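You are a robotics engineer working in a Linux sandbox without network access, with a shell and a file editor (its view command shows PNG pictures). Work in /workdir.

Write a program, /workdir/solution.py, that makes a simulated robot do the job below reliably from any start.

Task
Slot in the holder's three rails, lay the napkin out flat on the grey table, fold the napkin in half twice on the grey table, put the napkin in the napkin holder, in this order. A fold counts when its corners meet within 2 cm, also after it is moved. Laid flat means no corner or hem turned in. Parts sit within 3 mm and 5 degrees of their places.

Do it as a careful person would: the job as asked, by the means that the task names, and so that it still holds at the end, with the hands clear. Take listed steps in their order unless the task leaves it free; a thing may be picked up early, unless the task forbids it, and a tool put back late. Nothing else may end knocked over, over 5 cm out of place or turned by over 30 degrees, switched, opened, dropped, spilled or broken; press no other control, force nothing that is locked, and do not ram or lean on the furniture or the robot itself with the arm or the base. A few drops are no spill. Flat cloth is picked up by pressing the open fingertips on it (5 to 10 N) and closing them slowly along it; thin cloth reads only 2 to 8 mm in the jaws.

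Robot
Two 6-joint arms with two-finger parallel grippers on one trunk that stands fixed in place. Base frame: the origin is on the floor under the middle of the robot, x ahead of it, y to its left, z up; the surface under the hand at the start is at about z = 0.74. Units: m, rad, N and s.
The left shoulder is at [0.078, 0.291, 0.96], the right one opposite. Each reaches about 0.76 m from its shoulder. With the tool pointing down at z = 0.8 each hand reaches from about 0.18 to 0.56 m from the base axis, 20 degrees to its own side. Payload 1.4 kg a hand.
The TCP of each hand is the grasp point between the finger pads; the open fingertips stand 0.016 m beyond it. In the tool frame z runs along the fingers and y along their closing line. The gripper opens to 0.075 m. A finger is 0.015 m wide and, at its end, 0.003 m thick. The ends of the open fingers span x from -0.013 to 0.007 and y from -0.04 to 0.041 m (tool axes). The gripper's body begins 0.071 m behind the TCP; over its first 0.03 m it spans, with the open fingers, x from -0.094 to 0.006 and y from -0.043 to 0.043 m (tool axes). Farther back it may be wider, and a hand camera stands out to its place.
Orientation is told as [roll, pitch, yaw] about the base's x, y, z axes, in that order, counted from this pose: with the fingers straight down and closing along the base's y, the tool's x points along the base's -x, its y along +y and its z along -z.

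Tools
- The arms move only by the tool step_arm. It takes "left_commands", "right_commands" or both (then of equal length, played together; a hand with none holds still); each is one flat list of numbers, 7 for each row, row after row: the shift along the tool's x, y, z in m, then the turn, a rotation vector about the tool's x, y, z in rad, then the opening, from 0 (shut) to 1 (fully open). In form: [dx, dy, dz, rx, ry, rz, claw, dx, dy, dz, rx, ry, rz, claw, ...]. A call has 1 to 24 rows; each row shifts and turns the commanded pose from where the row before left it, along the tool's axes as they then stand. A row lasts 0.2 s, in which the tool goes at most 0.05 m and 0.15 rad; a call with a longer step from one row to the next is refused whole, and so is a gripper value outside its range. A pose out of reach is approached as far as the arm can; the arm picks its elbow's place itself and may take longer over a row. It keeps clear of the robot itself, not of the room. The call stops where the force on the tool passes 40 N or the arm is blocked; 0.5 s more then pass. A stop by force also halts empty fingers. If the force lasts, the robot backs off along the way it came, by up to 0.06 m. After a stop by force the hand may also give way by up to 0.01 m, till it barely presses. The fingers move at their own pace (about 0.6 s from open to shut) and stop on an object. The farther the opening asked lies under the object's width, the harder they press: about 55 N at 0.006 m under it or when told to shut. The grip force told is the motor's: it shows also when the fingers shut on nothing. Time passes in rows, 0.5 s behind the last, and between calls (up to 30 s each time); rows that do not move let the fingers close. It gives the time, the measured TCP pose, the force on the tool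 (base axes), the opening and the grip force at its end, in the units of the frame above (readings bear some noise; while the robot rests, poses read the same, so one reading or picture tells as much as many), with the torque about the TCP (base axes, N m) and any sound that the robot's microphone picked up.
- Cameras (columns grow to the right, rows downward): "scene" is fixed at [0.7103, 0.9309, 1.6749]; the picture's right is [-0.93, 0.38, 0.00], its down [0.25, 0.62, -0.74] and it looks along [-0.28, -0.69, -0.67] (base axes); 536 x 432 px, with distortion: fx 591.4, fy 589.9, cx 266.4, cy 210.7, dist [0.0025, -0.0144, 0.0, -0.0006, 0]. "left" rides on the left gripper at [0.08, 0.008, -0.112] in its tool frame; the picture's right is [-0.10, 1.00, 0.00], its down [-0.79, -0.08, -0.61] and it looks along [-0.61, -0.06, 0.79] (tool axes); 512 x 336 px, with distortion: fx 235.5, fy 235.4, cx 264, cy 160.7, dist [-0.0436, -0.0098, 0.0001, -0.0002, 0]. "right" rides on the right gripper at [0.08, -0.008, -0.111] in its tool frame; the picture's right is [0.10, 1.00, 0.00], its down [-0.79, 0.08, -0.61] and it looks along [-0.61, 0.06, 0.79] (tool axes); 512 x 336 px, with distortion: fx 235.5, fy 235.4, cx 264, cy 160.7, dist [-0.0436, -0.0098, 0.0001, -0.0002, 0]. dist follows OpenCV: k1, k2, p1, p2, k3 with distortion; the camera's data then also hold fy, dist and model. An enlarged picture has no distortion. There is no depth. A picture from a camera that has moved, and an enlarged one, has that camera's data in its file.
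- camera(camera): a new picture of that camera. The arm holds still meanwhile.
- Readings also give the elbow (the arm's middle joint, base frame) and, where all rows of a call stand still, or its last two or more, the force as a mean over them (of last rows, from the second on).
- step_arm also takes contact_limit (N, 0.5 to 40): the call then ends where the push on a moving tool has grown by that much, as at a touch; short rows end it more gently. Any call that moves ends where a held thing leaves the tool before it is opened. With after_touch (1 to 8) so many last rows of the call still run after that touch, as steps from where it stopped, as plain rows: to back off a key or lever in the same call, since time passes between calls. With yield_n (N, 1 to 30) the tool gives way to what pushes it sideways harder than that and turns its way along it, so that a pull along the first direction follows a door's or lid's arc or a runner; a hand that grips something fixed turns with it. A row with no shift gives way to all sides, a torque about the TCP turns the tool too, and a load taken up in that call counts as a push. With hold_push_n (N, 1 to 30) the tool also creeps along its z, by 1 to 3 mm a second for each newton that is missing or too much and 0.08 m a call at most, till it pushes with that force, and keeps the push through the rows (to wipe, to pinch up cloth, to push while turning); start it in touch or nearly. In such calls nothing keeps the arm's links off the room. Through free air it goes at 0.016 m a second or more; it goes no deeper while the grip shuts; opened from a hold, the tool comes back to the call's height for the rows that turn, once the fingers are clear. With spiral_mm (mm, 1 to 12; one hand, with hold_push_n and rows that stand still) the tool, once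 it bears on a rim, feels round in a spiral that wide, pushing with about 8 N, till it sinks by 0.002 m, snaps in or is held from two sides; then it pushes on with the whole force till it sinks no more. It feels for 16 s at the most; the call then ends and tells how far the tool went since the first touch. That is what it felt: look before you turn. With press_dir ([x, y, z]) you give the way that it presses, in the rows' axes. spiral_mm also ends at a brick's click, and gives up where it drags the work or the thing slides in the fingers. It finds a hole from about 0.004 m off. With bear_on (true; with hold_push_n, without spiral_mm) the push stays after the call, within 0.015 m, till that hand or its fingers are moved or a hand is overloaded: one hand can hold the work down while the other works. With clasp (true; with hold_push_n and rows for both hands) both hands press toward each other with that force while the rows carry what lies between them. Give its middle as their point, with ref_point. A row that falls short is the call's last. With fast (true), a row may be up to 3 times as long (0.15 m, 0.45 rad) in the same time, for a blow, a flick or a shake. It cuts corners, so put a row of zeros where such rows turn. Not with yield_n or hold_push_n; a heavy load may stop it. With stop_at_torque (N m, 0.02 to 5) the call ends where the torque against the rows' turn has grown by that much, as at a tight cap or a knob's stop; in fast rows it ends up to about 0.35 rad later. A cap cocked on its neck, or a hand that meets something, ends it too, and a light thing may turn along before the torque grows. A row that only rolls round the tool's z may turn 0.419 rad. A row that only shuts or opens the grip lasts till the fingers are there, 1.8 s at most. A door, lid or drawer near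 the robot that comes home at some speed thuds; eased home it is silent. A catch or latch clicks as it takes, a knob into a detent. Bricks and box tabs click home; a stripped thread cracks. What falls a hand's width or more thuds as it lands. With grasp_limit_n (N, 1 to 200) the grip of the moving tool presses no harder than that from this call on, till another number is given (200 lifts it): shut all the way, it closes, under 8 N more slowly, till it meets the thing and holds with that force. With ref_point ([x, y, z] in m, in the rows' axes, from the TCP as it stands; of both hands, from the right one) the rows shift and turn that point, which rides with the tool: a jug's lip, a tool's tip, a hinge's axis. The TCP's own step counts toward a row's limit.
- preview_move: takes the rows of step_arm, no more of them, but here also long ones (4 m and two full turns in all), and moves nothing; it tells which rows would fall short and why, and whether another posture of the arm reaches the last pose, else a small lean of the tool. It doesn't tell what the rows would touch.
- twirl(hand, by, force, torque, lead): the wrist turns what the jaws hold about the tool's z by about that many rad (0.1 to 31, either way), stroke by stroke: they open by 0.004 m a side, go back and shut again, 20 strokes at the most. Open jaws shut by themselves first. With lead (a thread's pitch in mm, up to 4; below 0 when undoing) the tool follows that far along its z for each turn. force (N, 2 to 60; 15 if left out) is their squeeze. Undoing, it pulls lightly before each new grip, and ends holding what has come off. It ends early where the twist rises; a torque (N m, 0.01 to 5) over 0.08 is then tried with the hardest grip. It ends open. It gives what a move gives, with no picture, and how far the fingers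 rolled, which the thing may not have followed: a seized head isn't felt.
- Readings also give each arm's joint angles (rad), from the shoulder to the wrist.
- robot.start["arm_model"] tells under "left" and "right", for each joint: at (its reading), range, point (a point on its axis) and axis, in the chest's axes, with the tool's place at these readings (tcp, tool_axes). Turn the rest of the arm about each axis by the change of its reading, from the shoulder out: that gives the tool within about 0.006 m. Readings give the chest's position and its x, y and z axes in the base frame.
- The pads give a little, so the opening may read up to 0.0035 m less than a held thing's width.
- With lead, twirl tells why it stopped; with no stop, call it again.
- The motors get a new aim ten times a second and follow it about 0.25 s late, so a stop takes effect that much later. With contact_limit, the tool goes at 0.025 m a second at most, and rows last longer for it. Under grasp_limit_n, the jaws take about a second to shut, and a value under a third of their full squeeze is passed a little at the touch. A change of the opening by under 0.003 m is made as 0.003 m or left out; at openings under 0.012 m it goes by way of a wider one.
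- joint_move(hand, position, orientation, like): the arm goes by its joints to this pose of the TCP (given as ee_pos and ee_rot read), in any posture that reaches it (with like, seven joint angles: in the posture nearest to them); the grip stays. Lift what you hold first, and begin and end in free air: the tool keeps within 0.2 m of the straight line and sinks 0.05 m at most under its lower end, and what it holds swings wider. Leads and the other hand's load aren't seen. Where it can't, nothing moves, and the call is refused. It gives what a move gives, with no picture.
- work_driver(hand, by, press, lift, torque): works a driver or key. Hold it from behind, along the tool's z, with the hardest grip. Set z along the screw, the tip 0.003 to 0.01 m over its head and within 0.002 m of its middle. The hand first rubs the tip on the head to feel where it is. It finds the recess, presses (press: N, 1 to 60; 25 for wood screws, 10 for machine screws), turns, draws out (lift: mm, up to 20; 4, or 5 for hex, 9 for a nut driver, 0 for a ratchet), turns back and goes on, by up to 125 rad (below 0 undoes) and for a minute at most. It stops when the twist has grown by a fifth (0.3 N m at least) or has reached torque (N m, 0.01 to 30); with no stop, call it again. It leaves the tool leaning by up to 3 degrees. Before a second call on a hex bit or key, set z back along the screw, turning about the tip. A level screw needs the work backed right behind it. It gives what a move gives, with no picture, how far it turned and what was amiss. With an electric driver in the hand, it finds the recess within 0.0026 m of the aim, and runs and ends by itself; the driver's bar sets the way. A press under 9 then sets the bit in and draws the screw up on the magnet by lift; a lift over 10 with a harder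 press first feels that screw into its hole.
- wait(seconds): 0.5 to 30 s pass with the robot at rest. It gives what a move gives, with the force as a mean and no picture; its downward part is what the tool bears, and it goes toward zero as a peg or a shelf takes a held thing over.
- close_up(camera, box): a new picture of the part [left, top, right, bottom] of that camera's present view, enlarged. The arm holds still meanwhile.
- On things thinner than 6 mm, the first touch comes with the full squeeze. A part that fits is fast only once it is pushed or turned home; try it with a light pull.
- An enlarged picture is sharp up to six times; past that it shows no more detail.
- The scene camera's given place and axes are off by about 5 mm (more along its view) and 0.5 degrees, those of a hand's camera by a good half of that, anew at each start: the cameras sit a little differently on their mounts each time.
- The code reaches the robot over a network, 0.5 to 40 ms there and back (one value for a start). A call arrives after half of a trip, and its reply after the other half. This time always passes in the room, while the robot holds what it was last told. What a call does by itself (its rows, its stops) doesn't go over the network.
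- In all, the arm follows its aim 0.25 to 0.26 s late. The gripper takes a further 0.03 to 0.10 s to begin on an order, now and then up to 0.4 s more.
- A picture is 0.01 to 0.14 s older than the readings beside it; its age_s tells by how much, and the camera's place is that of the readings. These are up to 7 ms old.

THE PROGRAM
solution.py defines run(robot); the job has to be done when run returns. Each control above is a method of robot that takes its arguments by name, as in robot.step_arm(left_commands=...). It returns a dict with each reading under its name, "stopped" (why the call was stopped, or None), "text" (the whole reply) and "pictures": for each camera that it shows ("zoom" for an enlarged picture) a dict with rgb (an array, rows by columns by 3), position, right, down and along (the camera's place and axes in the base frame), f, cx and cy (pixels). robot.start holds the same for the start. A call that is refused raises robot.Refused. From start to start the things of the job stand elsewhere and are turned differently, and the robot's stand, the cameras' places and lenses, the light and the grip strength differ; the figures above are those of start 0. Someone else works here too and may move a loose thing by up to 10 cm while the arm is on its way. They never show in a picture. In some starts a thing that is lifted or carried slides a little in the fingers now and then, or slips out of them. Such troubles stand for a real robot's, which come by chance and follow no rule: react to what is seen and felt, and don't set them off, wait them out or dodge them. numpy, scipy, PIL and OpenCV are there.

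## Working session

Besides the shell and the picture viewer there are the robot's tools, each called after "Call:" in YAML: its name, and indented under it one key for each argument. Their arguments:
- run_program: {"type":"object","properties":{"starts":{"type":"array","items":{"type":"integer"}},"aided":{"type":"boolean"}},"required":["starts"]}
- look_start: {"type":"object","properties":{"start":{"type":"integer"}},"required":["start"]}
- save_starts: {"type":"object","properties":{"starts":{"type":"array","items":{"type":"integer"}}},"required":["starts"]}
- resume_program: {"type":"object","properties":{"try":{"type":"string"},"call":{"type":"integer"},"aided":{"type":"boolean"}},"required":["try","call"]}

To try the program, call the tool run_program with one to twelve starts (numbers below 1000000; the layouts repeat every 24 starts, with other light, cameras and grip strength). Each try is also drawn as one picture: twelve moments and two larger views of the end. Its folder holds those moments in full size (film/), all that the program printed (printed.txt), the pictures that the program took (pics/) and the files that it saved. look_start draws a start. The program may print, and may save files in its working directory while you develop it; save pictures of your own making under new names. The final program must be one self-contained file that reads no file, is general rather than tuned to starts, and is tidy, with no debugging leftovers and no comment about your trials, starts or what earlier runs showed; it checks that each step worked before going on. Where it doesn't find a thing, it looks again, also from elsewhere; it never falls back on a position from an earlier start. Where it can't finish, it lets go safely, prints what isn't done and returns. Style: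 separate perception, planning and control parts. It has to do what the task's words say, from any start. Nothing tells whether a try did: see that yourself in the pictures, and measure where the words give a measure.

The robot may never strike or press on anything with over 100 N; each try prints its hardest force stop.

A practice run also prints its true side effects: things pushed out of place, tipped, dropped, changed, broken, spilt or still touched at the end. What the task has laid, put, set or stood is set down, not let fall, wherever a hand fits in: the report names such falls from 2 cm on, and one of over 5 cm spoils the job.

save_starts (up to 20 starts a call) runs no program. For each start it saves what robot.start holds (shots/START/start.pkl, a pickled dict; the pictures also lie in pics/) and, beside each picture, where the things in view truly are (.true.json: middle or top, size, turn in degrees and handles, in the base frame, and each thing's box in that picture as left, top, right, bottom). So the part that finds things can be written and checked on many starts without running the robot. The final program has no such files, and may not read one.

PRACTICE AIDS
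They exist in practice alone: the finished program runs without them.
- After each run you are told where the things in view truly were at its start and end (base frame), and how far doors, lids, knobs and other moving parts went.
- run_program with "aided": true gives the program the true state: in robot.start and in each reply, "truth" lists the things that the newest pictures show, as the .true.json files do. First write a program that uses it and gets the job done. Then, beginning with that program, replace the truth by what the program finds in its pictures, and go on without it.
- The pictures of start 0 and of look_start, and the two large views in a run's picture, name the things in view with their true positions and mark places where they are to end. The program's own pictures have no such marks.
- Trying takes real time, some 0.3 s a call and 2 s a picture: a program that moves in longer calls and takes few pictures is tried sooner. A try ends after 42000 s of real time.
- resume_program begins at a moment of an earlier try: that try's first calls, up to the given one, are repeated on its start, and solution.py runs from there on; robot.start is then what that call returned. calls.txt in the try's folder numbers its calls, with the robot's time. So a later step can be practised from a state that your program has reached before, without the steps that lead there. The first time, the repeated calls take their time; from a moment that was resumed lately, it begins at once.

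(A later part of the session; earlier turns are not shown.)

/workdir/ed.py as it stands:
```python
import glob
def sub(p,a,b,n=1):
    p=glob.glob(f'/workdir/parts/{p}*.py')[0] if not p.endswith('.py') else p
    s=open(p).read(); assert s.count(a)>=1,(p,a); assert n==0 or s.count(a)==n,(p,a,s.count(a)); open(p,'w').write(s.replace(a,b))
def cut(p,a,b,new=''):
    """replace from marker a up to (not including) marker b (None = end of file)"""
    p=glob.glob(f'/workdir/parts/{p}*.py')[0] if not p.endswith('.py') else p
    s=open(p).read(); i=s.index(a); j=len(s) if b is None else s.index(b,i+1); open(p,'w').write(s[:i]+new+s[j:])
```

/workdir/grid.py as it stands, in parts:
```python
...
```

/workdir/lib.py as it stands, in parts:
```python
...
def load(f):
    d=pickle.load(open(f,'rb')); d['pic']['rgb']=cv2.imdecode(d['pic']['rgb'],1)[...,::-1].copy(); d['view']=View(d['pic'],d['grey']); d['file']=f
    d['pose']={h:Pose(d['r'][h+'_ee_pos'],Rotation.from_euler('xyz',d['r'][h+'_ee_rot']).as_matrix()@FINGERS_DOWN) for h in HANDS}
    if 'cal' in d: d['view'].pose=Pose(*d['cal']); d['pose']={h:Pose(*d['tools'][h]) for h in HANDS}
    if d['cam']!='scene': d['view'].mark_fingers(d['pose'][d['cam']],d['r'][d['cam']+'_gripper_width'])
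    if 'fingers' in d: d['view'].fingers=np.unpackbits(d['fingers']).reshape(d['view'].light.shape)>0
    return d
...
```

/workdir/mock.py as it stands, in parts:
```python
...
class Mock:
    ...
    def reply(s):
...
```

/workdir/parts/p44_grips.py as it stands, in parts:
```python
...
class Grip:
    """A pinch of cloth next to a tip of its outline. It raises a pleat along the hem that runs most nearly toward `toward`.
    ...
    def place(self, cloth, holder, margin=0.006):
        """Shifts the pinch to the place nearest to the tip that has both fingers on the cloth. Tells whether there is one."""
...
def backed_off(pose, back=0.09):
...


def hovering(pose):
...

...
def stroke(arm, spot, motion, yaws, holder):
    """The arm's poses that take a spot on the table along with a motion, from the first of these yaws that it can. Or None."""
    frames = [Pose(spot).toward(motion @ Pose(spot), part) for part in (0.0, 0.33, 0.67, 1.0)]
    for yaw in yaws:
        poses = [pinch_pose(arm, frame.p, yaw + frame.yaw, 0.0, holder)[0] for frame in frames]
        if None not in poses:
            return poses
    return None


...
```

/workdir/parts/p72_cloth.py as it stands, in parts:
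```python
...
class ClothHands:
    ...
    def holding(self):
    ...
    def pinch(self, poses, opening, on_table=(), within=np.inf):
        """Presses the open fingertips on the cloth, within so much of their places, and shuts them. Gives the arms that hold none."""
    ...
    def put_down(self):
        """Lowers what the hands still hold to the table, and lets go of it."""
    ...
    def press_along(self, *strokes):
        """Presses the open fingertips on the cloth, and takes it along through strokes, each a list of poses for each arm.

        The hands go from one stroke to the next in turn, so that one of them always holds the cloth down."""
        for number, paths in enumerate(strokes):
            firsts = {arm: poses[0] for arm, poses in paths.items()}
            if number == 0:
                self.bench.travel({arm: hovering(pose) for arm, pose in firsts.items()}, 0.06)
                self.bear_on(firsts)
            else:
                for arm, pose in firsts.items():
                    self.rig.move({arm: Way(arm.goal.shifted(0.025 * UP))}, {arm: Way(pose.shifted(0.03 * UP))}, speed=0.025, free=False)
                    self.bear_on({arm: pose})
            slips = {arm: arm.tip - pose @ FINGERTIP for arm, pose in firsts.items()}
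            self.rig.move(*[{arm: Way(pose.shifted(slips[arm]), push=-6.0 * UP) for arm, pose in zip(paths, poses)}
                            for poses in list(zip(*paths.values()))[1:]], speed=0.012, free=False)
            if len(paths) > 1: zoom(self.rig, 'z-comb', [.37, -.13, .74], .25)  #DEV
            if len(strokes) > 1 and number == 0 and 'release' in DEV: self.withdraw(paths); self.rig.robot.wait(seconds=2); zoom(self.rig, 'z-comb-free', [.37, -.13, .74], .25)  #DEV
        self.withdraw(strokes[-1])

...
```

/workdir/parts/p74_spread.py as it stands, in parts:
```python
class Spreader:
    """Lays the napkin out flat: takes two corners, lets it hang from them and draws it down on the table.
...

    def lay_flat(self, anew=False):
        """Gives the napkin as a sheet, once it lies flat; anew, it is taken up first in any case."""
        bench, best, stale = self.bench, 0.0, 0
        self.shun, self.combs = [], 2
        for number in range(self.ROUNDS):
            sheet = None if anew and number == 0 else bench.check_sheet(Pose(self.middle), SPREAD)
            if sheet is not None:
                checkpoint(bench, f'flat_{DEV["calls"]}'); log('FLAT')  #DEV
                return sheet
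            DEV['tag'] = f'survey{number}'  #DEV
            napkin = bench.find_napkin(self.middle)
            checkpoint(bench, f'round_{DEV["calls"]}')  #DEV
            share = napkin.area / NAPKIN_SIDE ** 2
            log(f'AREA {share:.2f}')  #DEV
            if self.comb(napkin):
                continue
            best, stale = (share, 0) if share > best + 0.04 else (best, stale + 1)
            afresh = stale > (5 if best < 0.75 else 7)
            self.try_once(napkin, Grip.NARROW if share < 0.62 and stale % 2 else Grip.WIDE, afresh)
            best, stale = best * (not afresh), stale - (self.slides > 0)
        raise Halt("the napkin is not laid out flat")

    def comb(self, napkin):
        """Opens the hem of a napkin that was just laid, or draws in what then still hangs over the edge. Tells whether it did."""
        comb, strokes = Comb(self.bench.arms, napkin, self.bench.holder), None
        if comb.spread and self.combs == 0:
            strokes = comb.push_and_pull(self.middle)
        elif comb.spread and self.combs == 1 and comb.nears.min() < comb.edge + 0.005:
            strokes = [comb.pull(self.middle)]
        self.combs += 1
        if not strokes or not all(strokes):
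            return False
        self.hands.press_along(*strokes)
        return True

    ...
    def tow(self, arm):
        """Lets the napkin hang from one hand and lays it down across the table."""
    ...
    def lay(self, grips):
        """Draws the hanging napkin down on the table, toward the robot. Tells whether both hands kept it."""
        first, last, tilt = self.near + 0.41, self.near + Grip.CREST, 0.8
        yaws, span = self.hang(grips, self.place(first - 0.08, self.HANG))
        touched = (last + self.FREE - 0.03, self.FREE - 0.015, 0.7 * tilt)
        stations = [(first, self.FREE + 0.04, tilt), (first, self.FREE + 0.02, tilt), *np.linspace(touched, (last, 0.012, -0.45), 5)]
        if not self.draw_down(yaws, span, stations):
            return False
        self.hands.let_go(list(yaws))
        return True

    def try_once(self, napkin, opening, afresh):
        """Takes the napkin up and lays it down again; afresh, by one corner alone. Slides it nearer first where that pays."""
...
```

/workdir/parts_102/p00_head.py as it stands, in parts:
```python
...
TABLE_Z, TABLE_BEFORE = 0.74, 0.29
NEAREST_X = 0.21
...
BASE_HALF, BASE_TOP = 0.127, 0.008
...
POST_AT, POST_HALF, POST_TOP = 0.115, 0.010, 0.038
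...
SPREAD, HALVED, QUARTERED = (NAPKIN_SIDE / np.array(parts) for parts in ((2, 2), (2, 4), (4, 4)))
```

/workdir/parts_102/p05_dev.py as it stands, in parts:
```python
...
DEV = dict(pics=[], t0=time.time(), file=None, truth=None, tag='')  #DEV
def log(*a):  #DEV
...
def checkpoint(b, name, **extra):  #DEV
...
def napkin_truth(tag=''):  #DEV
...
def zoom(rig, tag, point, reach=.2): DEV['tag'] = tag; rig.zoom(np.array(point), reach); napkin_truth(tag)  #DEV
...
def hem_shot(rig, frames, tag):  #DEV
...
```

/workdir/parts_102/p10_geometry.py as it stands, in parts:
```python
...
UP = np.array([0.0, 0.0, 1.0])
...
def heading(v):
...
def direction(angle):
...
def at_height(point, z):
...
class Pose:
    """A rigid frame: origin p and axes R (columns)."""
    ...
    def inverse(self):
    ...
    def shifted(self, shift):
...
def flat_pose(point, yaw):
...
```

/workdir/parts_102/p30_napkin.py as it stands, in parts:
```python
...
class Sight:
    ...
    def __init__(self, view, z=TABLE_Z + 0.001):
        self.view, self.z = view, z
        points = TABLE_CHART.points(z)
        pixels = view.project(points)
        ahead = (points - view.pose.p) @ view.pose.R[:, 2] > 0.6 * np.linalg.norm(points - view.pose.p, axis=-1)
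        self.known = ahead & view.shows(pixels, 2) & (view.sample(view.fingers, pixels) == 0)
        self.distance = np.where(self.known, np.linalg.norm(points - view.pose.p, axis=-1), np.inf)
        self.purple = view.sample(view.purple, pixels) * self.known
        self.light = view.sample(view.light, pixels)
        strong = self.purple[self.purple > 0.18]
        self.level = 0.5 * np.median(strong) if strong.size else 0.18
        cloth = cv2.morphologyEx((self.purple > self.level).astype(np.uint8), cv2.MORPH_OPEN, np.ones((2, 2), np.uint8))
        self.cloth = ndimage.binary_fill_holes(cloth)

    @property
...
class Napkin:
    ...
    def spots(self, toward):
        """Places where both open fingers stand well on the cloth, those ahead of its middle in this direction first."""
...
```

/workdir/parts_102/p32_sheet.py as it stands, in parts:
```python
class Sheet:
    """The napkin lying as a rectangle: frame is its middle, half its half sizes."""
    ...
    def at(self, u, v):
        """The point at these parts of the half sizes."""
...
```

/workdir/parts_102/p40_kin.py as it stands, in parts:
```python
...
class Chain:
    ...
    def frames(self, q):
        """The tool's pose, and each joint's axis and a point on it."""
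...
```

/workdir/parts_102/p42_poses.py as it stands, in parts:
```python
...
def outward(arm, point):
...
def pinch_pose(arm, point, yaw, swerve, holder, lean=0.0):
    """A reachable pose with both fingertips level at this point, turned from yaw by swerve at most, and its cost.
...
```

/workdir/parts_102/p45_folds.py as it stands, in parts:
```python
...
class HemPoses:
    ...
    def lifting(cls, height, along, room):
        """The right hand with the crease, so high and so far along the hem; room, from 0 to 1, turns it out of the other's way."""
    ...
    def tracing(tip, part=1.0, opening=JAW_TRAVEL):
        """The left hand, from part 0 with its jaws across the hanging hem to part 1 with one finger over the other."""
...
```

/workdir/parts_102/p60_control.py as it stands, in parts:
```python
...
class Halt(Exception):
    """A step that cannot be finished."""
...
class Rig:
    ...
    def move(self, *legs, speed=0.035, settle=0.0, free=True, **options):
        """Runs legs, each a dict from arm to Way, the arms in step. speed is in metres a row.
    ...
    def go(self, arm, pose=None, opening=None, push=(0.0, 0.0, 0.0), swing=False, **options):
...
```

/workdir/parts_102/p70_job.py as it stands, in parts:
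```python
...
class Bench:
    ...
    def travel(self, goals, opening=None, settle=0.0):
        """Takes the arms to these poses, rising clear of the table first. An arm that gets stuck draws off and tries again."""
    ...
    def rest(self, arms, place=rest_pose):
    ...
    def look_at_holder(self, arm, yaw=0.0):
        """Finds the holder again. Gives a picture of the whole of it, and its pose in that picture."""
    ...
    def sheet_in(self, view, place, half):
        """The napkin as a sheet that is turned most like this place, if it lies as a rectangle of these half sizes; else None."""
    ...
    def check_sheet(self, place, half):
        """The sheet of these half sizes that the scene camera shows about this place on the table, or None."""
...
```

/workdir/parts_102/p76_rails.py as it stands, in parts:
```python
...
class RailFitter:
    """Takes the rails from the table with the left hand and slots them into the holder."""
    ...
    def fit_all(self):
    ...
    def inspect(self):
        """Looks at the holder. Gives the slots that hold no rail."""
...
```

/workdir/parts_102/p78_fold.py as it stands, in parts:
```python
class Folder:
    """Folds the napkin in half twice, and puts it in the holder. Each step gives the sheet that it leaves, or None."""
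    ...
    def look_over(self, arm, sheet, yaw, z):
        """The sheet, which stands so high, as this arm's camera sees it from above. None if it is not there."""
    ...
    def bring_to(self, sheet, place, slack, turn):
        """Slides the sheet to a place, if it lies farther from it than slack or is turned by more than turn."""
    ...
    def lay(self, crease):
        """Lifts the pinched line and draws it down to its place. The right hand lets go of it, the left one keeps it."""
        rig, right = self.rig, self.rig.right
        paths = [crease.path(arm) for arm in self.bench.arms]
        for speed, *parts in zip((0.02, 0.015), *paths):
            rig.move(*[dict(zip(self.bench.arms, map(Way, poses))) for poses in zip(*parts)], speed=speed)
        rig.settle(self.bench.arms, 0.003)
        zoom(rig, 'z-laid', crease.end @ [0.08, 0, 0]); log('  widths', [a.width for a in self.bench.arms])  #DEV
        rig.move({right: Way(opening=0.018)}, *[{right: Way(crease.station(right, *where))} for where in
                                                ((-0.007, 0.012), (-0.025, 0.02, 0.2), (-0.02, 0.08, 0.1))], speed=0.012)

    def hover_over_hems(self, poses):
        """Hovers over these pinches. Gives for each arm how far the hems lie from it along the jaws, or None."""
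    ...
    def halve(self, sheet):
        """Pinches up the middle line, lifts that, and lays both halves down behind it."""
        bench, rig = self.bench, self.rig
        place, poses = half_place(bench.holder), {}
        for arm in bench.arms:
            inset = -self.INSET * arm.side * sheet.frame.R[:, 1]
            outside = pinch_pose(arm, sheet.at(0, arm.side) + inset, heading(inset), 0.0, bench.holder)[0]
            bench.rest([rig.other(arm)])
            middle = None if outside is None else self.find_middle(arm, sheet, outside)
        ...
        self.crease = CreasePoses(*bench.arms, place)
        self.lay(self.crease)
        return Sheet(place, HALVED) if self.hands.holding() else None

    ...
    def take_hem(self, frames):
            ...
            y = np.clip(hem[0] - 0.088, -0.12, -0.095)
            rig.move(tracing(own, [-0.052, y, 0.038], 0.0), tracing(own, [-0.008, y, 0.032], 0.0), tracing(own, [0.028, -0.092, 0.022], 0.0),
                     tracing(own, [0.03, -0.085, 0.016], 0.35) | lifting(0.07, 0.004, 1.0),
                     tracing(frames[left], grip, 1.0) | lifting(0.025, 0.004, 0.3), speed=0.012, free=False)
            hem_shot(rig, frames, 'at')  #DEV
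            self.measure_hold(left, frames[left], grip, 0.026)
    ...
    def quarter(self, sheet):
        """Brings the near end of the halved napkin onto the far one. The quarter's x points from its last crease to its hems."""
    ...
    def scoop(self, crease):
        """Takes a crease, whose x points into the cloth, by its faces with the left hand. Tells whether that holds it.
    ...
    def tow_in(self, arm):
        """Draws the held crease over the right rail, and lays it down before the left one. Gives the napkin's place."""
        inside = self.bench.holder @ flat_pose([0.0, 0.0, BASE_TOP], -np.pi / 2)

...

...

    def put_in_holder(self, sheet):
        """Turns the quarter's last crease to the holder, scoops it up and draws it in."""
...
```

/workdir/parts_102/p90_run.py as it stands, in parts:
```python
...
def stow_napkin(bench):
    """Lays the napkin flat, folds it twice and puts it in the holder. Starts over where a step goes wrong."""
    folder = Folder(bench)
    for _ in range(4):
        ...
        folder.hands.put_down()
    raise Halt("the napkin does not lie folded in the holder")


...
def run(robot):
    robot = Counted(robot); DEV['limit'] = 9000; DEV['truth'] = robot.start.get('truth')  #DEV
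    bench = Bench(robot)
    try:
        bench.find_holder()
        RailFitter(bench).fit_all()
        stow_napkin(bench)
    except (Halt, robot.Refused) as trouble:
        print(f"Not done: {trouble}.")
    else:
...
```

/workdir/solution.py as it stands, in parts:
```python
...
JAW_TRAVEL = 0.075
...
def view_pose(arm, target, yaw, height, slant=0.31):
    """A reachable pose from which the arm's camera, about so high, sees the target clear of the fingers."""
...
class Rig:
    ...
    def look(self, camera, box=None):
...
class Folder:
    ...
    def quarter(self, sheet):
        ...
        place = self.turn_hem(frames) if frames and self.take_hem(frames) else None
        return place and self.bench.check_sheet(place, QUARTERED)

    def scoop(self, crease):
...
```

```bash
cd /workdir && cat parts/p76*
```

```text
# =============================================================================
# The job: the rails
# =============================================================================

class RailFitter:
    """Takes the rails from the table with the left hand and slots them into the holder."""

    ON_TABLE = np.array([0.015, 0.01, 0.002, 0.005, 0.005, 0.05])
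    IN_HAND = np.array([0.008, 0.002, 0.001, 0.003, 0.005, 0.005])
    HOLDER_NEAR = np.array([0.008, 0.008, 0.002, 0.008, 0.008, 0.015])
    PITCH = 0.14

    def __init__(self, bench):
        self.bench, self.rig, self.arm = bench, bench.rig, bench.rig.left
        self.views, self.others = [], []

    def fit_all(self):
        for _ in range(14):
            empty = self.inspect()
            if not empty:
                return
            rail, half = self.find_loose()
            self.others = [other for other in self.others if not same_rail(rail, other)]
            if half is LYING_HALF:
                self.stand_up(rail)
            elif self.pick(rail, RAIL_GRIP, RAIL_HALF):
                if self.on_holder(rail):
                    self.set_down(self.arm)
                else:
                    self.insert(empty[0])
        raise Halt("the rails are not all slotted in")

    def on_holder(self, rail):
        return np.abs(self.bench.holder.inverse() @ rail.p)[:2].max() < BASE_HALF + 0.008

    def inspect(self):
        """Looks at the holder. Gives the slots that hold no rail."""
        DEV['tag'] = 'inspect'  #DEV
        sights, votes = [], np.zeros(len(SLOTS), int)
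        for yaw in (-1.45, 0.0, -0.75):
            if len(sights) < 2 or 1 in votes:
                sights.append(self.bench.look_at_holder(self.arm, yaw))
                votes += [is_seated(sights[-1][0], sights[-1][1] @ slot.place) for slot in SLOTS]
        self.views = [view for view, _ in sights]
        self.bench.slotted = [slot.place for slot, count in zip(SLOTS, votes) if count >= 2]
        log('INSPECT', *[(np.array([rail_offsets(view, seen @ slot.place) for slot in SLOTS]) * 1000).round(1).tolist() for view, seen in sights], 'seated', len(self.bench.slotted), 'TRUE', rails_truth())  #DEV
        return [slot for slot in SLOTS if slot.place not in self.bench.slotted]

    def rails_in(self, view, half, on_holder):
        """Scores and poses of the rails that show on the holder or on the table, other than those that are slotted in."""
        holder = self.bench.holder
        floor = TABLE_Z + on_holder * (BASE_TOP + 0.005 * (half is RAIL_HALF))
        return [(score, rail) for score, rail in spot_rails(view, holder.p - [0.1, 0.0, 0.0], floor, half)
                if self.on_holder(rail) == on_holder
                and not any(hidden_by(holder @ place, RAIL_HALF + 0.012, view.pose.p, rail.p[None] + half * UP)[0]
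                            for place in self.bench.slotted)
                and (half is LYING_HALF or fit_rail(view, rail, self.ON_TABLE) is not None)]

    def find_loose(self):
        """The rail to take next, and its half sizes as it stands or lies. Those that are astray come first."""
        bench, arm = self.bench, self.arm
        strays, doubted = [rail for view in self.views for _, rail in self.rails_in(view, RAIL_HALF, True)], []
        for shift in ((-0.2, 0.06, 0.0), (-0.2, -0.1, 0.0), (-0.1, -0.22, 0.0), (0.02, -0.1, 0.0), (-0.12, 0.18, 0.0)):
            DEV['tag'] = 'rails'  #DEV
            pose = view_pose(arm, bench.holder.p + shift, -np.pi / 2, 0.33, 0.45)
            if pose is None:
                continue
            bench.travel({arm: pose}, JAW_TRAVEL)
            self.views.append(self.rig.look(arm.name))
            self.others = [rail for _, rail in self.rails_in(self.views[-1], RAIL_HALF, False)]
            log('RAILS', [(r.p[:2].round(3).tolist(), round(np.degrees(r.yaw))) for r in self.others], 'strays', len(strays))  #DEV
            lying = []
            if len(self.others) + len(bench.slotted) < len(SLOTS):
                lying = sorted((sighting for view in self.views for on_holder in (True, False)
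                                for sighting in self.rails_in(view, LYING_HALF, on_holder)), key=lambda sighting: -sighting[0])
                log('LYING', [(r.p[:2].round(3).tolist(), round(np.degrees(r.yaw)), round(float(s), 2)) for s, r in lying])  #DEV
            for rail in strays + [rail for _, rail in lying[:4]] + sorted(self.others, key=lambda rail: -rail.p[0]):
                if not any(same_rail(rail, other) for other in doubted):
                    found = self.examine(rail)
                    if found is not None:
                        return found
                    doubted.append(rail)
        raise Halt("a rail was not found")

    def examine(self, rail):
        """Looks down along a rail that was spotted. Gives its pose and half sizes, or None if there is none to take."""
        arm = self.arm
        DEV['tag'] = 'examine'  #DEV
        yaws = sorted((wrap(rail.yaw), wrap(rail.yaw + np.pi)), key=lambda yaw: abs(yaw + 0.3))
        poses = (view_pose(arm, np.maximum(rail.p, [NEAREST_X + 0.01, -1, 0]), yaw, 0.3, 0.35) for yaw in yaws)
        pose = next((pose for pose in poses if pose is not None), None)
        if pose is None:
            return None
        self.bench.travel({arm: pose}, JAW_TRAVEL)
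        self.views.append(self.rig.look(arm.name))
        found = [(score, seen, half) for half in (RAIL_HALF, LYING_HALF) for on_holder in (True, False)
                 for score, seen in self.rails_in(self.views[-1], half, on_holder) if same_rail(rail, seen) and score > 0.62]
        log('  EXAMINE', rail.p[:2].round(3), [(r.p[:2].round(3).tolist(), round(np.degrees(r.yaw)), round(float(s), 2), 'lying' * (h is LYING_HALF)) for s, r, h in found])  #DEV
        return max(found, key=lambda sighting: sighting[0] - 10 * abs(rail.inverse() @ sighting[1].p)[1])[1:] if found else None

    def grasp(self, arm, rail, grip, half, slack=ON_TABLE):
        """Hovers over the rail, aims by sight if it stands, and shuts the jaws on it. Tells whether they hold it."""
        rig = self.rig
        self.bench.travel({arm: backed_off(rail @ grip, 0.08)}, 3 * half[1] + 0.01)
        for back in (0.025, 0.0):
            DEV['tag'] = 'aim'  #DEV
            if half is RAIL_HALF:
                seen = fit_rail(rig.look(arm.name), rail, slack, half, (14, 6, 3))
                if seen is None: log('  aim: none', DEBUG.get('rail', [0] * 3)[2])  #DEV
                if seen is None and back > 0:
                    return False
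                local = rail.inverse() @ (seen or rail)
                log('  aim', (local.p * 1000).round(1), f'{np.degrees(local.yaw):.1f}')  #DEV
                rail = rail @ flat_pose(at_height(local.p, 0.0), local.yaw)
            rig.go(arm, backed_off(rail @ grip, back), speed=0.02, settle=0.002)
        rig.move({arm: Way(opening=0.0)}, {arm: Way()})
        return arm.width > 1.2 * half[1]

    def pick(self, rail, grip, half):
        """Takes the rail and lifts it over the holder's posts. Tells whether the hand holds it."""
        arm = self.arm
        plan = rail_grasp(arm, rail, grip)
        if plan is None or not self.grasp(arm, *plan, half):
            return False
        self.rig.move({arm: Way(arm.goal.shifted(0.015 * UP))}, {arm: Way(arm.goal.shifted(0.062 * UP))}, speed=0.02)
        if arm.width < 1.2 * half[1]: log('  LOST', arm.width)  #DEV
        return arm.width > 1.2 * half[1]

    def set_down(self, arm):
        """Stands the rail that the arm holds on a bare patch of the table."""
        rig = self.rig
        place = bare_place(self.views, self.bench.holder, self.others, [arm, self.arm])
        if place is None:
            raise Halt("there is no room to stand a rail on the table")
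        log('SET DOWN', place.p, place.yaw)  #DEV
        self.bench.travel({arm: backed_off(place @ RAIL_GRIP, 0.07)})
        rig.move({arm: Way(backed_off(place @ RAIL_GRIP, 0.02))}, {arm: Way(backed_off(place @ RAIL_GRIP, -0.004), push=-2 * UP)},
                 speed=0.01, free=False)
        self.release(arm)

    def release(self, arm, opening=0.021, nudge=None):
        """Opens the jaws and draws them off. On the way, a fingertip tips a leaning rail upright along nudge."""
        arm.stay()
        self.rig.move({arm: Way(opening=opening)}, {arm: Way()}, speed=0.008, free=False)
        if nudge is not None:
            raised = backed_off(arm.goal, 0.008)
            pushed = raised.turned(0.08 * np.cross(nudge, UP), raised @ FINGERTIP).shifted(0.011 * nudge)
            self.rig.move({arm: Way(raised)}, {arm: Way(pushed)}, {arm: Way()}, speed=0.004, free=False)
        self.rig.move({arm: Way(backed_off(arm.goal, 0.02))}, {arm: Way(backed_off(arm.goal, 0.07))}, speed=0.02)

    def stand_up(self, rail):
        """Takes a rail that lies on its side, and hands it to the right hand, which stands it upright."""
        giver, taker = self.arm, self.rig.right
        grip = next((grip for grip in LYING_GRIPS if rail_grasp(giver, rail, grip)), None)
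        if grip is None or not self.pick(rail, grip, LYING_HALF):
            return
        offer = tip_pose([0.42, 0.03, TABLE_Z + 0.09], tool_axes(0.0, (0.0, -np.pi / 4)))
        self.bench.travel({giver: offer @ LYING_GRIPS[0].inverse() @ grip}, settle=0.002)
        held = giver.pose @ grip.inverse()
        held = held.turned(-np.sign(held.R[2, 1]) * np.pi / 2 * held.R[:, 0])
        if giver.width > 0.015 and self.grasp(taker, held, RAIL_GRIP, RAIL_HALF, self.ON_TABLE * [0, 1, 1, 1, 1, 1]):
            self.release(giver, 0.04)
            self.bench.rest([giver])
            self.set_down(taker)
        elif giver.width > 0.015:
            self.bench.rest([taker])
            self.set_down(giver)
        self.bench.rest([taker])

    def sight(self, slot, hold):
        """From close over the slot: the tool's pose in the held rail's axes, and the holder's pose. None for one not seen."""
        bench, arm = self.bench, self.arm
        view = self.rig.look(arm.name)
        rail = fit_rail(view, arm.pose @ Pose([hold.p[0], *RAIL_GRIP.p[1:]], RAIL_GRIP.R).inverse(), self.IN_HAND)
        rails = [rail or arm.pose @ hold.inverse()] + [bench.holder @ place for place in bench.slotted]
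        seen, agree, _ = fit_holder(view, bench.holder, self.HOLDER_NEAR, (7, 4, 2), rails, [slot.pearl])
        log('  hold', 'not seen' if rail is None else (((rail.inverse() @ arm.pose).p - RAIL_GRIP.p) * 1000).round(1), f'w {arm.width} holder', slot.name, f'agree {agree}', (bench.holder.error_to(seen) * 1000).round(1)); rail_truth(rails[0], seen)  #DEV
        return rail and rail.inverse() @ arm.pose, seen if agree >= 20 else None

    def insert(self, slot):
        """Tips the held rail into the slot's mouth, one end after the other, and lets it slide down.

        Where that goes wrong, it stands the rail on the table again."""
        bench, rig, arm = self.bench, self.rig, self.arm
        hold, holder, sighted = RAIL_GRIP, bench.holder, [False, False]
        roll = slot.entry_roll(arm, holder, hold)
        side = np.sign(roll)

        def way(*where, push=(0.0, 0.0, 0.0)):
            return {arm: Way(holder @ slot.rail_at(*where) @ hold, push=(holder @ slot.place).R @ (np.array(push) * [1, side, 1]))}

        def astray(height):
            rail = (holder @ slot.place).inverse() @ arm.pose @ hold.inverse()
            log('  STATE', slot.name, height, (rail.p * 1000).round(1), np.degrees(rotvec(rail.R)).round(1), rig.reply['left_wrist_force'], arm.width)  #DEV
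            return abs(rail.p[1]) + RAIL_HALF[0] * abs(rail.yaw) > 0.009 or rail.p[2] > height

        above = way(roll, self.PITCH, -0.003, 0.0, 0.036, -0.003)
        yaws = [tool_yaw(pose) for pose in (arm.goal, above[arm].pose)]
        if np.ptp(yaws) > 2:
            rig.go(arm, carry_pose((arm.tip + above[arm].pose @ FINGERTIP) / 2 + 0.01 * UP, np.mean(yaws)), speed=0.03)
        rig.move(above, speed=0.03)
        for height in (0.018, 0.016):
            DEV['tag'] = 'over'  #DEV
            if arm.width < 0.007:
                log('  LOST', arm.width)  #DEV
                return
            seen = self.sight(slot, hold)
            hold, holder, sighted = seen[0] or hold, seen[1] or holder, np.logical_or(sighted, [part is not None for part in seen])
            rig.move(way(roll, self.PITCH, -0.006, 0.0, height, -0.003), speed=0.012, settle=0.0013)
        if all(sighted):
            rig.move(way(roll, self.PITCH, -0.006, 0.0, 0.010, -0.003),
                     way(roll, self.PITCH, 0.001, 0.0, 0.001, -0.003, push=(1, 0, 0)),
                     way(roll, self.PITCH, 0.002, 0.001, -0.004, -0.005, push=(1.5, 0, -1)),
                     way(roll, self.PITCH, 0.003, 0.008, -0.006, -0.014, push=(2, 2, -1)), speed=0.004, free=False)
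            rig.move(way(roll, -0.005, 0.004, 0.007, -0.006, -0.011, push=(2, 0.5, -1)), speed=0.004, free=False)
            rig.move(way(roll, -0.015, 0.002, 0.008, -0.007, 0.007, push=(0.5, 1.5, -2)), speed=0.003, free=False)
            DEV['tag'] = 'wedged'  #DEV
            seen = self.sight(slot, hold)
            hold, holder = seen[0] or hold, seen[1] or holder
            upright = slot.reached(arm, holder, hold, 0.04 * side, -0.01)
            if not astray(0.024):
                if upright:
                    rig.move(way(0.02 * side, -0.01, 0.001, 0.008, -0.008, 0.002, push=(0, 1, -3)),
                             way(0.02 * side, 0.0, 0.0, 0.006, -0.0195, push=(0, 0, -4)), speed=0.005, free=False)
                if not upright or not astray(0.011):
                    self.release(arm, nudge=None if upright else -side * (holder @ slot.place).R[:, 1])
                    bench.slotted.append(slot.place)
                    return
        arm.stay()
        rig.go(arm, arm.goal.shifted(0.05 * UP), speed=0.012)
        self.set_down(arm)
```

```bash
cd /workdir && grep -n "\.fingers" parts/p[0-9]* lib.py | cut -c1-60 && sed -i 's/\(self\|view\)\.fingers/\1.hidden/g' parts/p[0-9]* && sed -i "s/d\['view'\]\.fingers/d['view'].hidden/" lib.py && cat > e.py <<'EOF'
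from ed import *
sub('p30','''        cloth = cv2.morphologyEx((self.purple > self.level).astype(np.uint8), cv2.MORPH_OPEN, np.ones((2, 2), np.uint8))
        self.cloth = ndimage.binary_fill_holes(cloth)
''','''        self.cloth = ndimage.binary_fill_holes(ndimage.binary_opening(self.purple > self.level, np.ones((2, 2))))
''')
sub('p44','''        poses = [pinch_pose(arm, frame.p, yaw + frame.yaw, 0.0, holder)[0] for frame in frames]
        if None not in poses:
            return poses''','''        poses = [pinch_pose(arm, frame.p, yaw + frame.yaw, 0.0, holder, np.interp(frame.p[0], (0.29, 0.39), (-0.4, 0.0)))[0]
                 for frame in frames]
        if None not in poses:
            return poses''')
sub('p74','''        first, last, tilt = self.near + 0.41, self.near + Grip.CREST, 0.8
''','''        last = max(self.bench.holder.p[0] - TABLE_BEFORE + 0.035, NEAREST_X)
        first, tilt = last + 0.365, 0.8
''')
sub('p74','(last, 0.012, -0.45)','(last, 0.012, -0.5)')
sub('p74','''            if self.comb(napkin):
                continue
''','''            if self.take_out(napkin, number) or self.comb(napkin):
                continue
''')
sub('p74','''    def comb(self, napkin):''','''    def take_out(self, napkin, number):
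        """Tows a napkin that lies in the holder out onto the table. Tells whether it lay there."""
        bench, arm, holder = self.bench, self.rig.left, self.bench.holder
        if np.abs(holder.inverse() @ napkin.centre)[:2].max() > BASE_HALF - 0.02:
            return False
        spot = np.clip(holder.inverse() @ napkin.spots(direction(-2.36 + 1.2 * np.sin(2 * number)))[0], -0.065, 0.065)
        raised = pinch_pose(arm, holder @ at_height(spot, POST_TOP), heading(outward(arm, holder.p)), 0.8, holder)[0]
        log('TAKEOUT', spot, raised is not None)  #DEV
        if raised is None:
            return False
        pose = raised.shifted((BASE_TOP - POST_TOP) * UP)
        bench.rest([self.rig.right])
        bench.travel({arm: hovering(pose)}, Grip.NARROW)
        if not self.hands.pinch({arm: pose}, Grip.NARROW + 0.01 * (number % 2)):
            self.rig.go(arm, arm.goal.shifted(0.14 * UP), speed=0.02, free=False)
            self.tow(arm)
        return True

    def comb(self, napkin):''')
sub('p74','''            self.try_once(napkin, Grip.NARROW if share < 0.62 and stale % 2 else Grip.WIDE, afresh)''',
 '''            self.try_once(napkin, Grip.NARROW if share < 0.62 and (stale + folded) % 2 else Grip.WIDE, afresh)''')
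sub('p74','''    def lay_flat(self, anew=False):
        """Gives the napkin as a sheet, once it lies flat; anew, it is taken up first in any case."""''','''    def lay_flat(self, folded=False, anew=False):
        """Gives the napkin as a sheet, once it lies flat. folded tells that it lies in layers; anew, it is taken up in any case."""''')
# folds
sub('p78','''        """Lifts the pinched line and draws it down to its place. The right hand lets go of it, the left one keeps it."""''',
'''        """Lifts the pinched line and draws it down to its place. The right hand lets go of it. Tells whether the left one keeps it."""''')
sub('p78','''zip(*parts)], speed=speed)
        rig.settle''','''zip(*parts)], speed=speed)
            if len(self.hands.holding()) < 2:
                return False
        rig.settle''')
sub('p78','''(-0.02, 0.08, 0.1))], speed=0.012)
''','''(-0.02, 0.08, 0.1))], speed=0.012)
        return bool(self.hands.holding())
''')
sub('p78','''        self.lay(self.crease)
        return Sheet(place, HALVED) if self.hands.holding() else None''','''        return Sheet(place, HALVED) if self.lay(self.crease) else None''')
cut('p78','            rig.move(tracing(own, [-0.052, y','            hem_shot(rig, frames, \'at\')','''            rig.move(tracing(own, [-0.052, y, 0.039], 0.0), tracing(own, [-0.008, y, 0.033], 0.0), tracing(own, [0.028, -0.092, 0.024], 0.0),
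                     tracing(own, [0.03, -0.085, 0.017], 0.35) | lifting(0.07, 0.004, 1.0),
                     tracing(frames[left], grip, 1.0) | lifting(0.025, 0.004, 0.3), speed=0.012, free=False)
            if rig.reply["stopped"]:
                rig.go(left, backed_off(left.goal, 0.07), speed=0.015, free=False)
                continue
''')
cut('p78','    def put_in_holder',None,'''    def check_inside(self, arm):
        """The quarter as this arm's camera shows it, if it lies neatly between the rails; else None."""
        view, holder = self.bench.look_at_holder(arm)
        inside = holder @ Pose(BASE_TOP * UP)
        DEV['tag'] = 'z-inside'  #DEV
        sheet = self.bench.sheet_in(self.rig.zoom(inside.p, BASE_HALF + 0.03, arm.name, view), inside, QUARTERED)
        zoom(self.rig, 'z-inside', inside.p, .15)  #DEV
        return sheet if sheet is not None and np.abs(inside.inverse() @ sheet.frame.p)[:2].max() < 0.03 else None

    def put_in_holder(self, sheet):
        """Turns the quarter's last crease to the holder, scoops it up and draws it in."""
        bench, arm = self.bench, self.rig.left
        for _ in range(4):
            bench.look_at_holder(arm)
            beside = flat_pose(bench.holder @ [-0.015, -0.35, 0.0], bench.holder.yaw - 1.5)
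            sheet = self.bring_to(sheet, beside, 0.03, 0.15)
            if sheet is None:
                return None
            seen = self.look_over(arm, sheet, -0.7, TABLE_Z + 0.008)
            if seen is not None and self.scoop(flat_pose(seen.at(-1, 0), seen.frame.yaw)):
                self.tow_in(arm)
                return self.check_inside(arm)
            sheet = bench.check_sheet(sheet.frame, QUARTERED)
        return None
''')
sub('p78',''' and lays it down before the left one. Gives the napkin's place."""''',''' and lays it down before the left one."""''')
sub('p78','''speed=0.012, free=False)
        return inside
''','''speed=0.012, free=False)
''')
cut('p90','    folder = Folder(bench)','    raise Halt("the napkin does not','''    spreader, folder, misses = Spreader(bench), Folder(bench), 0
    for attempt in range(8):
        sheet = folder.halve(spreader.lay_flat(folded=attempt > 0, anew=misses == 2))
        misses = 0 if sheet else misses % 2 + 1
        log('FOLD1', bool(sheet)); sheet and checkpoint(bench, f'half_{DEV["calls"]}')  #DEV
        sheet = sheet and folder.quarter(sheet)
        if not misses: log('FOLD2', bool(sheet)); checkpoint(bench, f'quarter_{DEV["calls"]}', frame=sheet and (sheet.frame.p, sheet.frame.R))  #DEV
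        if sheet and folder.put_in_holder(sheet):
            return
        if sheet: log('PUT False')  #DEV
        folder.hands.put_down()
''')
sub('p90','''        RailFitter(bench).fit_all()
        stow_napkin(bench)
    except (Halt, robot.Refused) as trouble:
''','''        fitter = RailFitter(bench)
        fitter.fit_all()
        checkpoint(bench, 'rails')  #DEV
        stow_napkin(bench)
        if fitter.inspect():
            raise Halt("a rail no longer shows in its slot")
        log('DONE')  #DEV
    except KeyboardInterrupt: return log('watchdog')  #DEV
    except (Halt, robot.Refused) as trouble:
        log('HALT', trouble)  #DEV
''')
EOF
python e.py && cat build.py && cat ly.py fl.sh
```

```text
parts/p05_dev.py:12:    pickle.dump(dict(pic=pic, cam=camera
parts/p20_view.py:25:        self.fingers = np.zeros(self.li
parts/p20_view.py:39:        self.fingers |= cv2.dilate(mask
parts/p20_view.py:43:        mask = self.fingers.astype(np.u
parts/p20_view.py:48:        self.fingers = mask > 0
parts/p22_holder.py:84:    blocked = cv2.dilate((view.finger
parts/p26_rails.py:35:    known = ahead & view.shows(pixels,
parts/p26_rails.py:67:            shown &= (view.shows(pixel
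parts/p26_rails.py:82:    shown = view.shows(pixels, 4) & (v
parts/p30_napkin.py:25:        self.known = ahead & view.sho
parts/p46_slots.py:71:        shown = view.shows(pixels, 2) 
lib.py:15:    if 'fingers' in d: d['view'].fingers=np.unpack
import sys,glob,re
src=''.join(open(f).read() for f in sorted(glob.glob('/workdir/parts/p[0-9]*.py')))
if len(sys.argv)>1 and sys.argv[1]!='final':
    for a in sys.argv[1:]: src+='\n'+open(a).read()
else:
    src=''.join(l for l in src.splitlines(True) if not l.rstrip().endswith('#DEV'))
open('/workdir/solution.py','w').write(src); compile(src,'solution.py','exec'); print(len(src.splitlines()),'lines')
import sys,glob,re,ast,numpy as np
# per stage: layers 2,3,4 (bottom to top of the quarter) relative to layer 1, in the sheet frame
for g in sys.argv[1:]:
  for d in sorted(glob.glob('runs/'+g)):
    o=None; out=[]; n4=0; laid=0
    LL=open(d+'/log.txt').readlines()
    for i,l in enumerate(LL):
        if l.startswith('SHEET') and o is not None: m=re.findall(r'\[([^\]]*)\]',l); out.append('{'+'x'.join(m[1].replace('.','').split())+' r'+m[2].split()[0][:-1]+'}') if m[2].split() else 0
        if l.startswith(('  scooped','  far')): out.append(' '.join(l.split()))
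        if l.startswith(('ERROR','HALT','Traceback')): out.append(l[:80])
        if not l.startswith('NAPKIN'): continue
        nx=[x for x in LL[i:i+4] if x.startswith('SHEET')]; qy=float(nx[0].split(']')[1].split()[0]) if nx else -1.53
        tag=l.split()[1]; c=np.array(ast.literal_eval(l[l.index('[['):l.index(']]')+2]))[:,:2].astype(float)
        def fr(y): return c[o]@np.array([[np.cos(y),-np.sin(y)],[np.sin(y),np.cos(y)]])
        f=lambda v:','.join(str(int(round(x))) for x in v)
        mx=int(np.linalg.norm(c[:,None]-c[None],axis=-1).max())
        if tag=='z-pinched':
            far=np.argsort(c[:,1])[:2]; near=np.argsort(c[:,1])[2:]; far=far[np.argsort(c[far,0])]; near=near[np.argsort(c[near,0])]; o=[far[0],far[1],near[1],near[0]]; n4=laid=0
            out.append('\n  pinch L%d R%d'%(np.linalg.norm(c[o[2]]-c[o[3]]),np.linalg.norm(c[o[0]]-c[o[1]])))
        elif o is None: continue
        elif tag in('z-before','z-ready','z-mid','check2') or tag=='z-laid' and not laid: p=fr(-.55); out.append(f'{tag[2:]} F{f(p[1]-p[0])} N{f(p[2]-p[3])}'); laid=1
        elif tag in('check4','under','z-tow','z-shut'):
            p=fr(np.pi-.3 if not n4 else qy)*[1,-1]; out.append(('\n    ' if tag in('check4',) and not n4 else '')+f'{tag} '+' '.join(f(q-p[0]) for q in p[1:])+f' ={mx}'); n4+=1
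    print(d[5:],' | '.join(out))
for r in runs/$1; do echo $r; grep -E "^HEM|hem across|  lower|  depth|  drawn|  hems (left|right)|ERROR|Error|UNREACH|TEXT" $r/log.txt | cut -c1-170; done; python ly.py "$1"
```

```bash
cd /workdir && cat >> parts/p05_dev.py <<'EOF'
def stack_shot(b, point, yaw, tag):  #DEV
    for name, height, slant in (('low', .17, 1.2), ('top', .26, .3)):  #DEV
        pose = view_pose(b.rig.left, point, yaw, height, slant)  #DEV
        if pose is not None: b.travel({b.rig.left: pose}, JAW_TRAVEL); DEV['tag'] = f'w-{tag}-{name}'; v = b.rig.look('left'); DEV['tag'] = f's-{tag}-{name}'; b.rig.zoom(point, .045, 'left', v); napkin_truth(DEV['tag'])  #DEV
EOF
cat > e.py <<'EOF'
from ed import *
sub('p78','''        return place and self.bench.check_sheet(place, QUARTERED)
''','''        if place: self.bench.rest([self.rig.right]); stack_shot(self.bench, place @ [.072, -.072, .005], -1.1, 'table')  #DEV
        return place and self.bench.check_sheet(place, QUARTERED)
''')
sub('p78','''        view, holder = self.bench.look_at_holder(arm)
        inside =''','''        stack_shot(self.bench, self.bench.holder @ [-.072, -.072, .013], 0.3, 'holder')  #DEV
        view, holder = self.bench.look_at_holder(arm)
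        inside =''')
EOF
python e.py; echo "DEV['x']=1" > none.py; sed -i "s/DEV\['limit'\] = 9000/DEV['limit'] = 3600/" parts/p90_run.py; python build.py none.py; python -m pyflakes solution.py 2>&1 | head
```

```text
2872 lines
python3.13: No module named pyflakes
```

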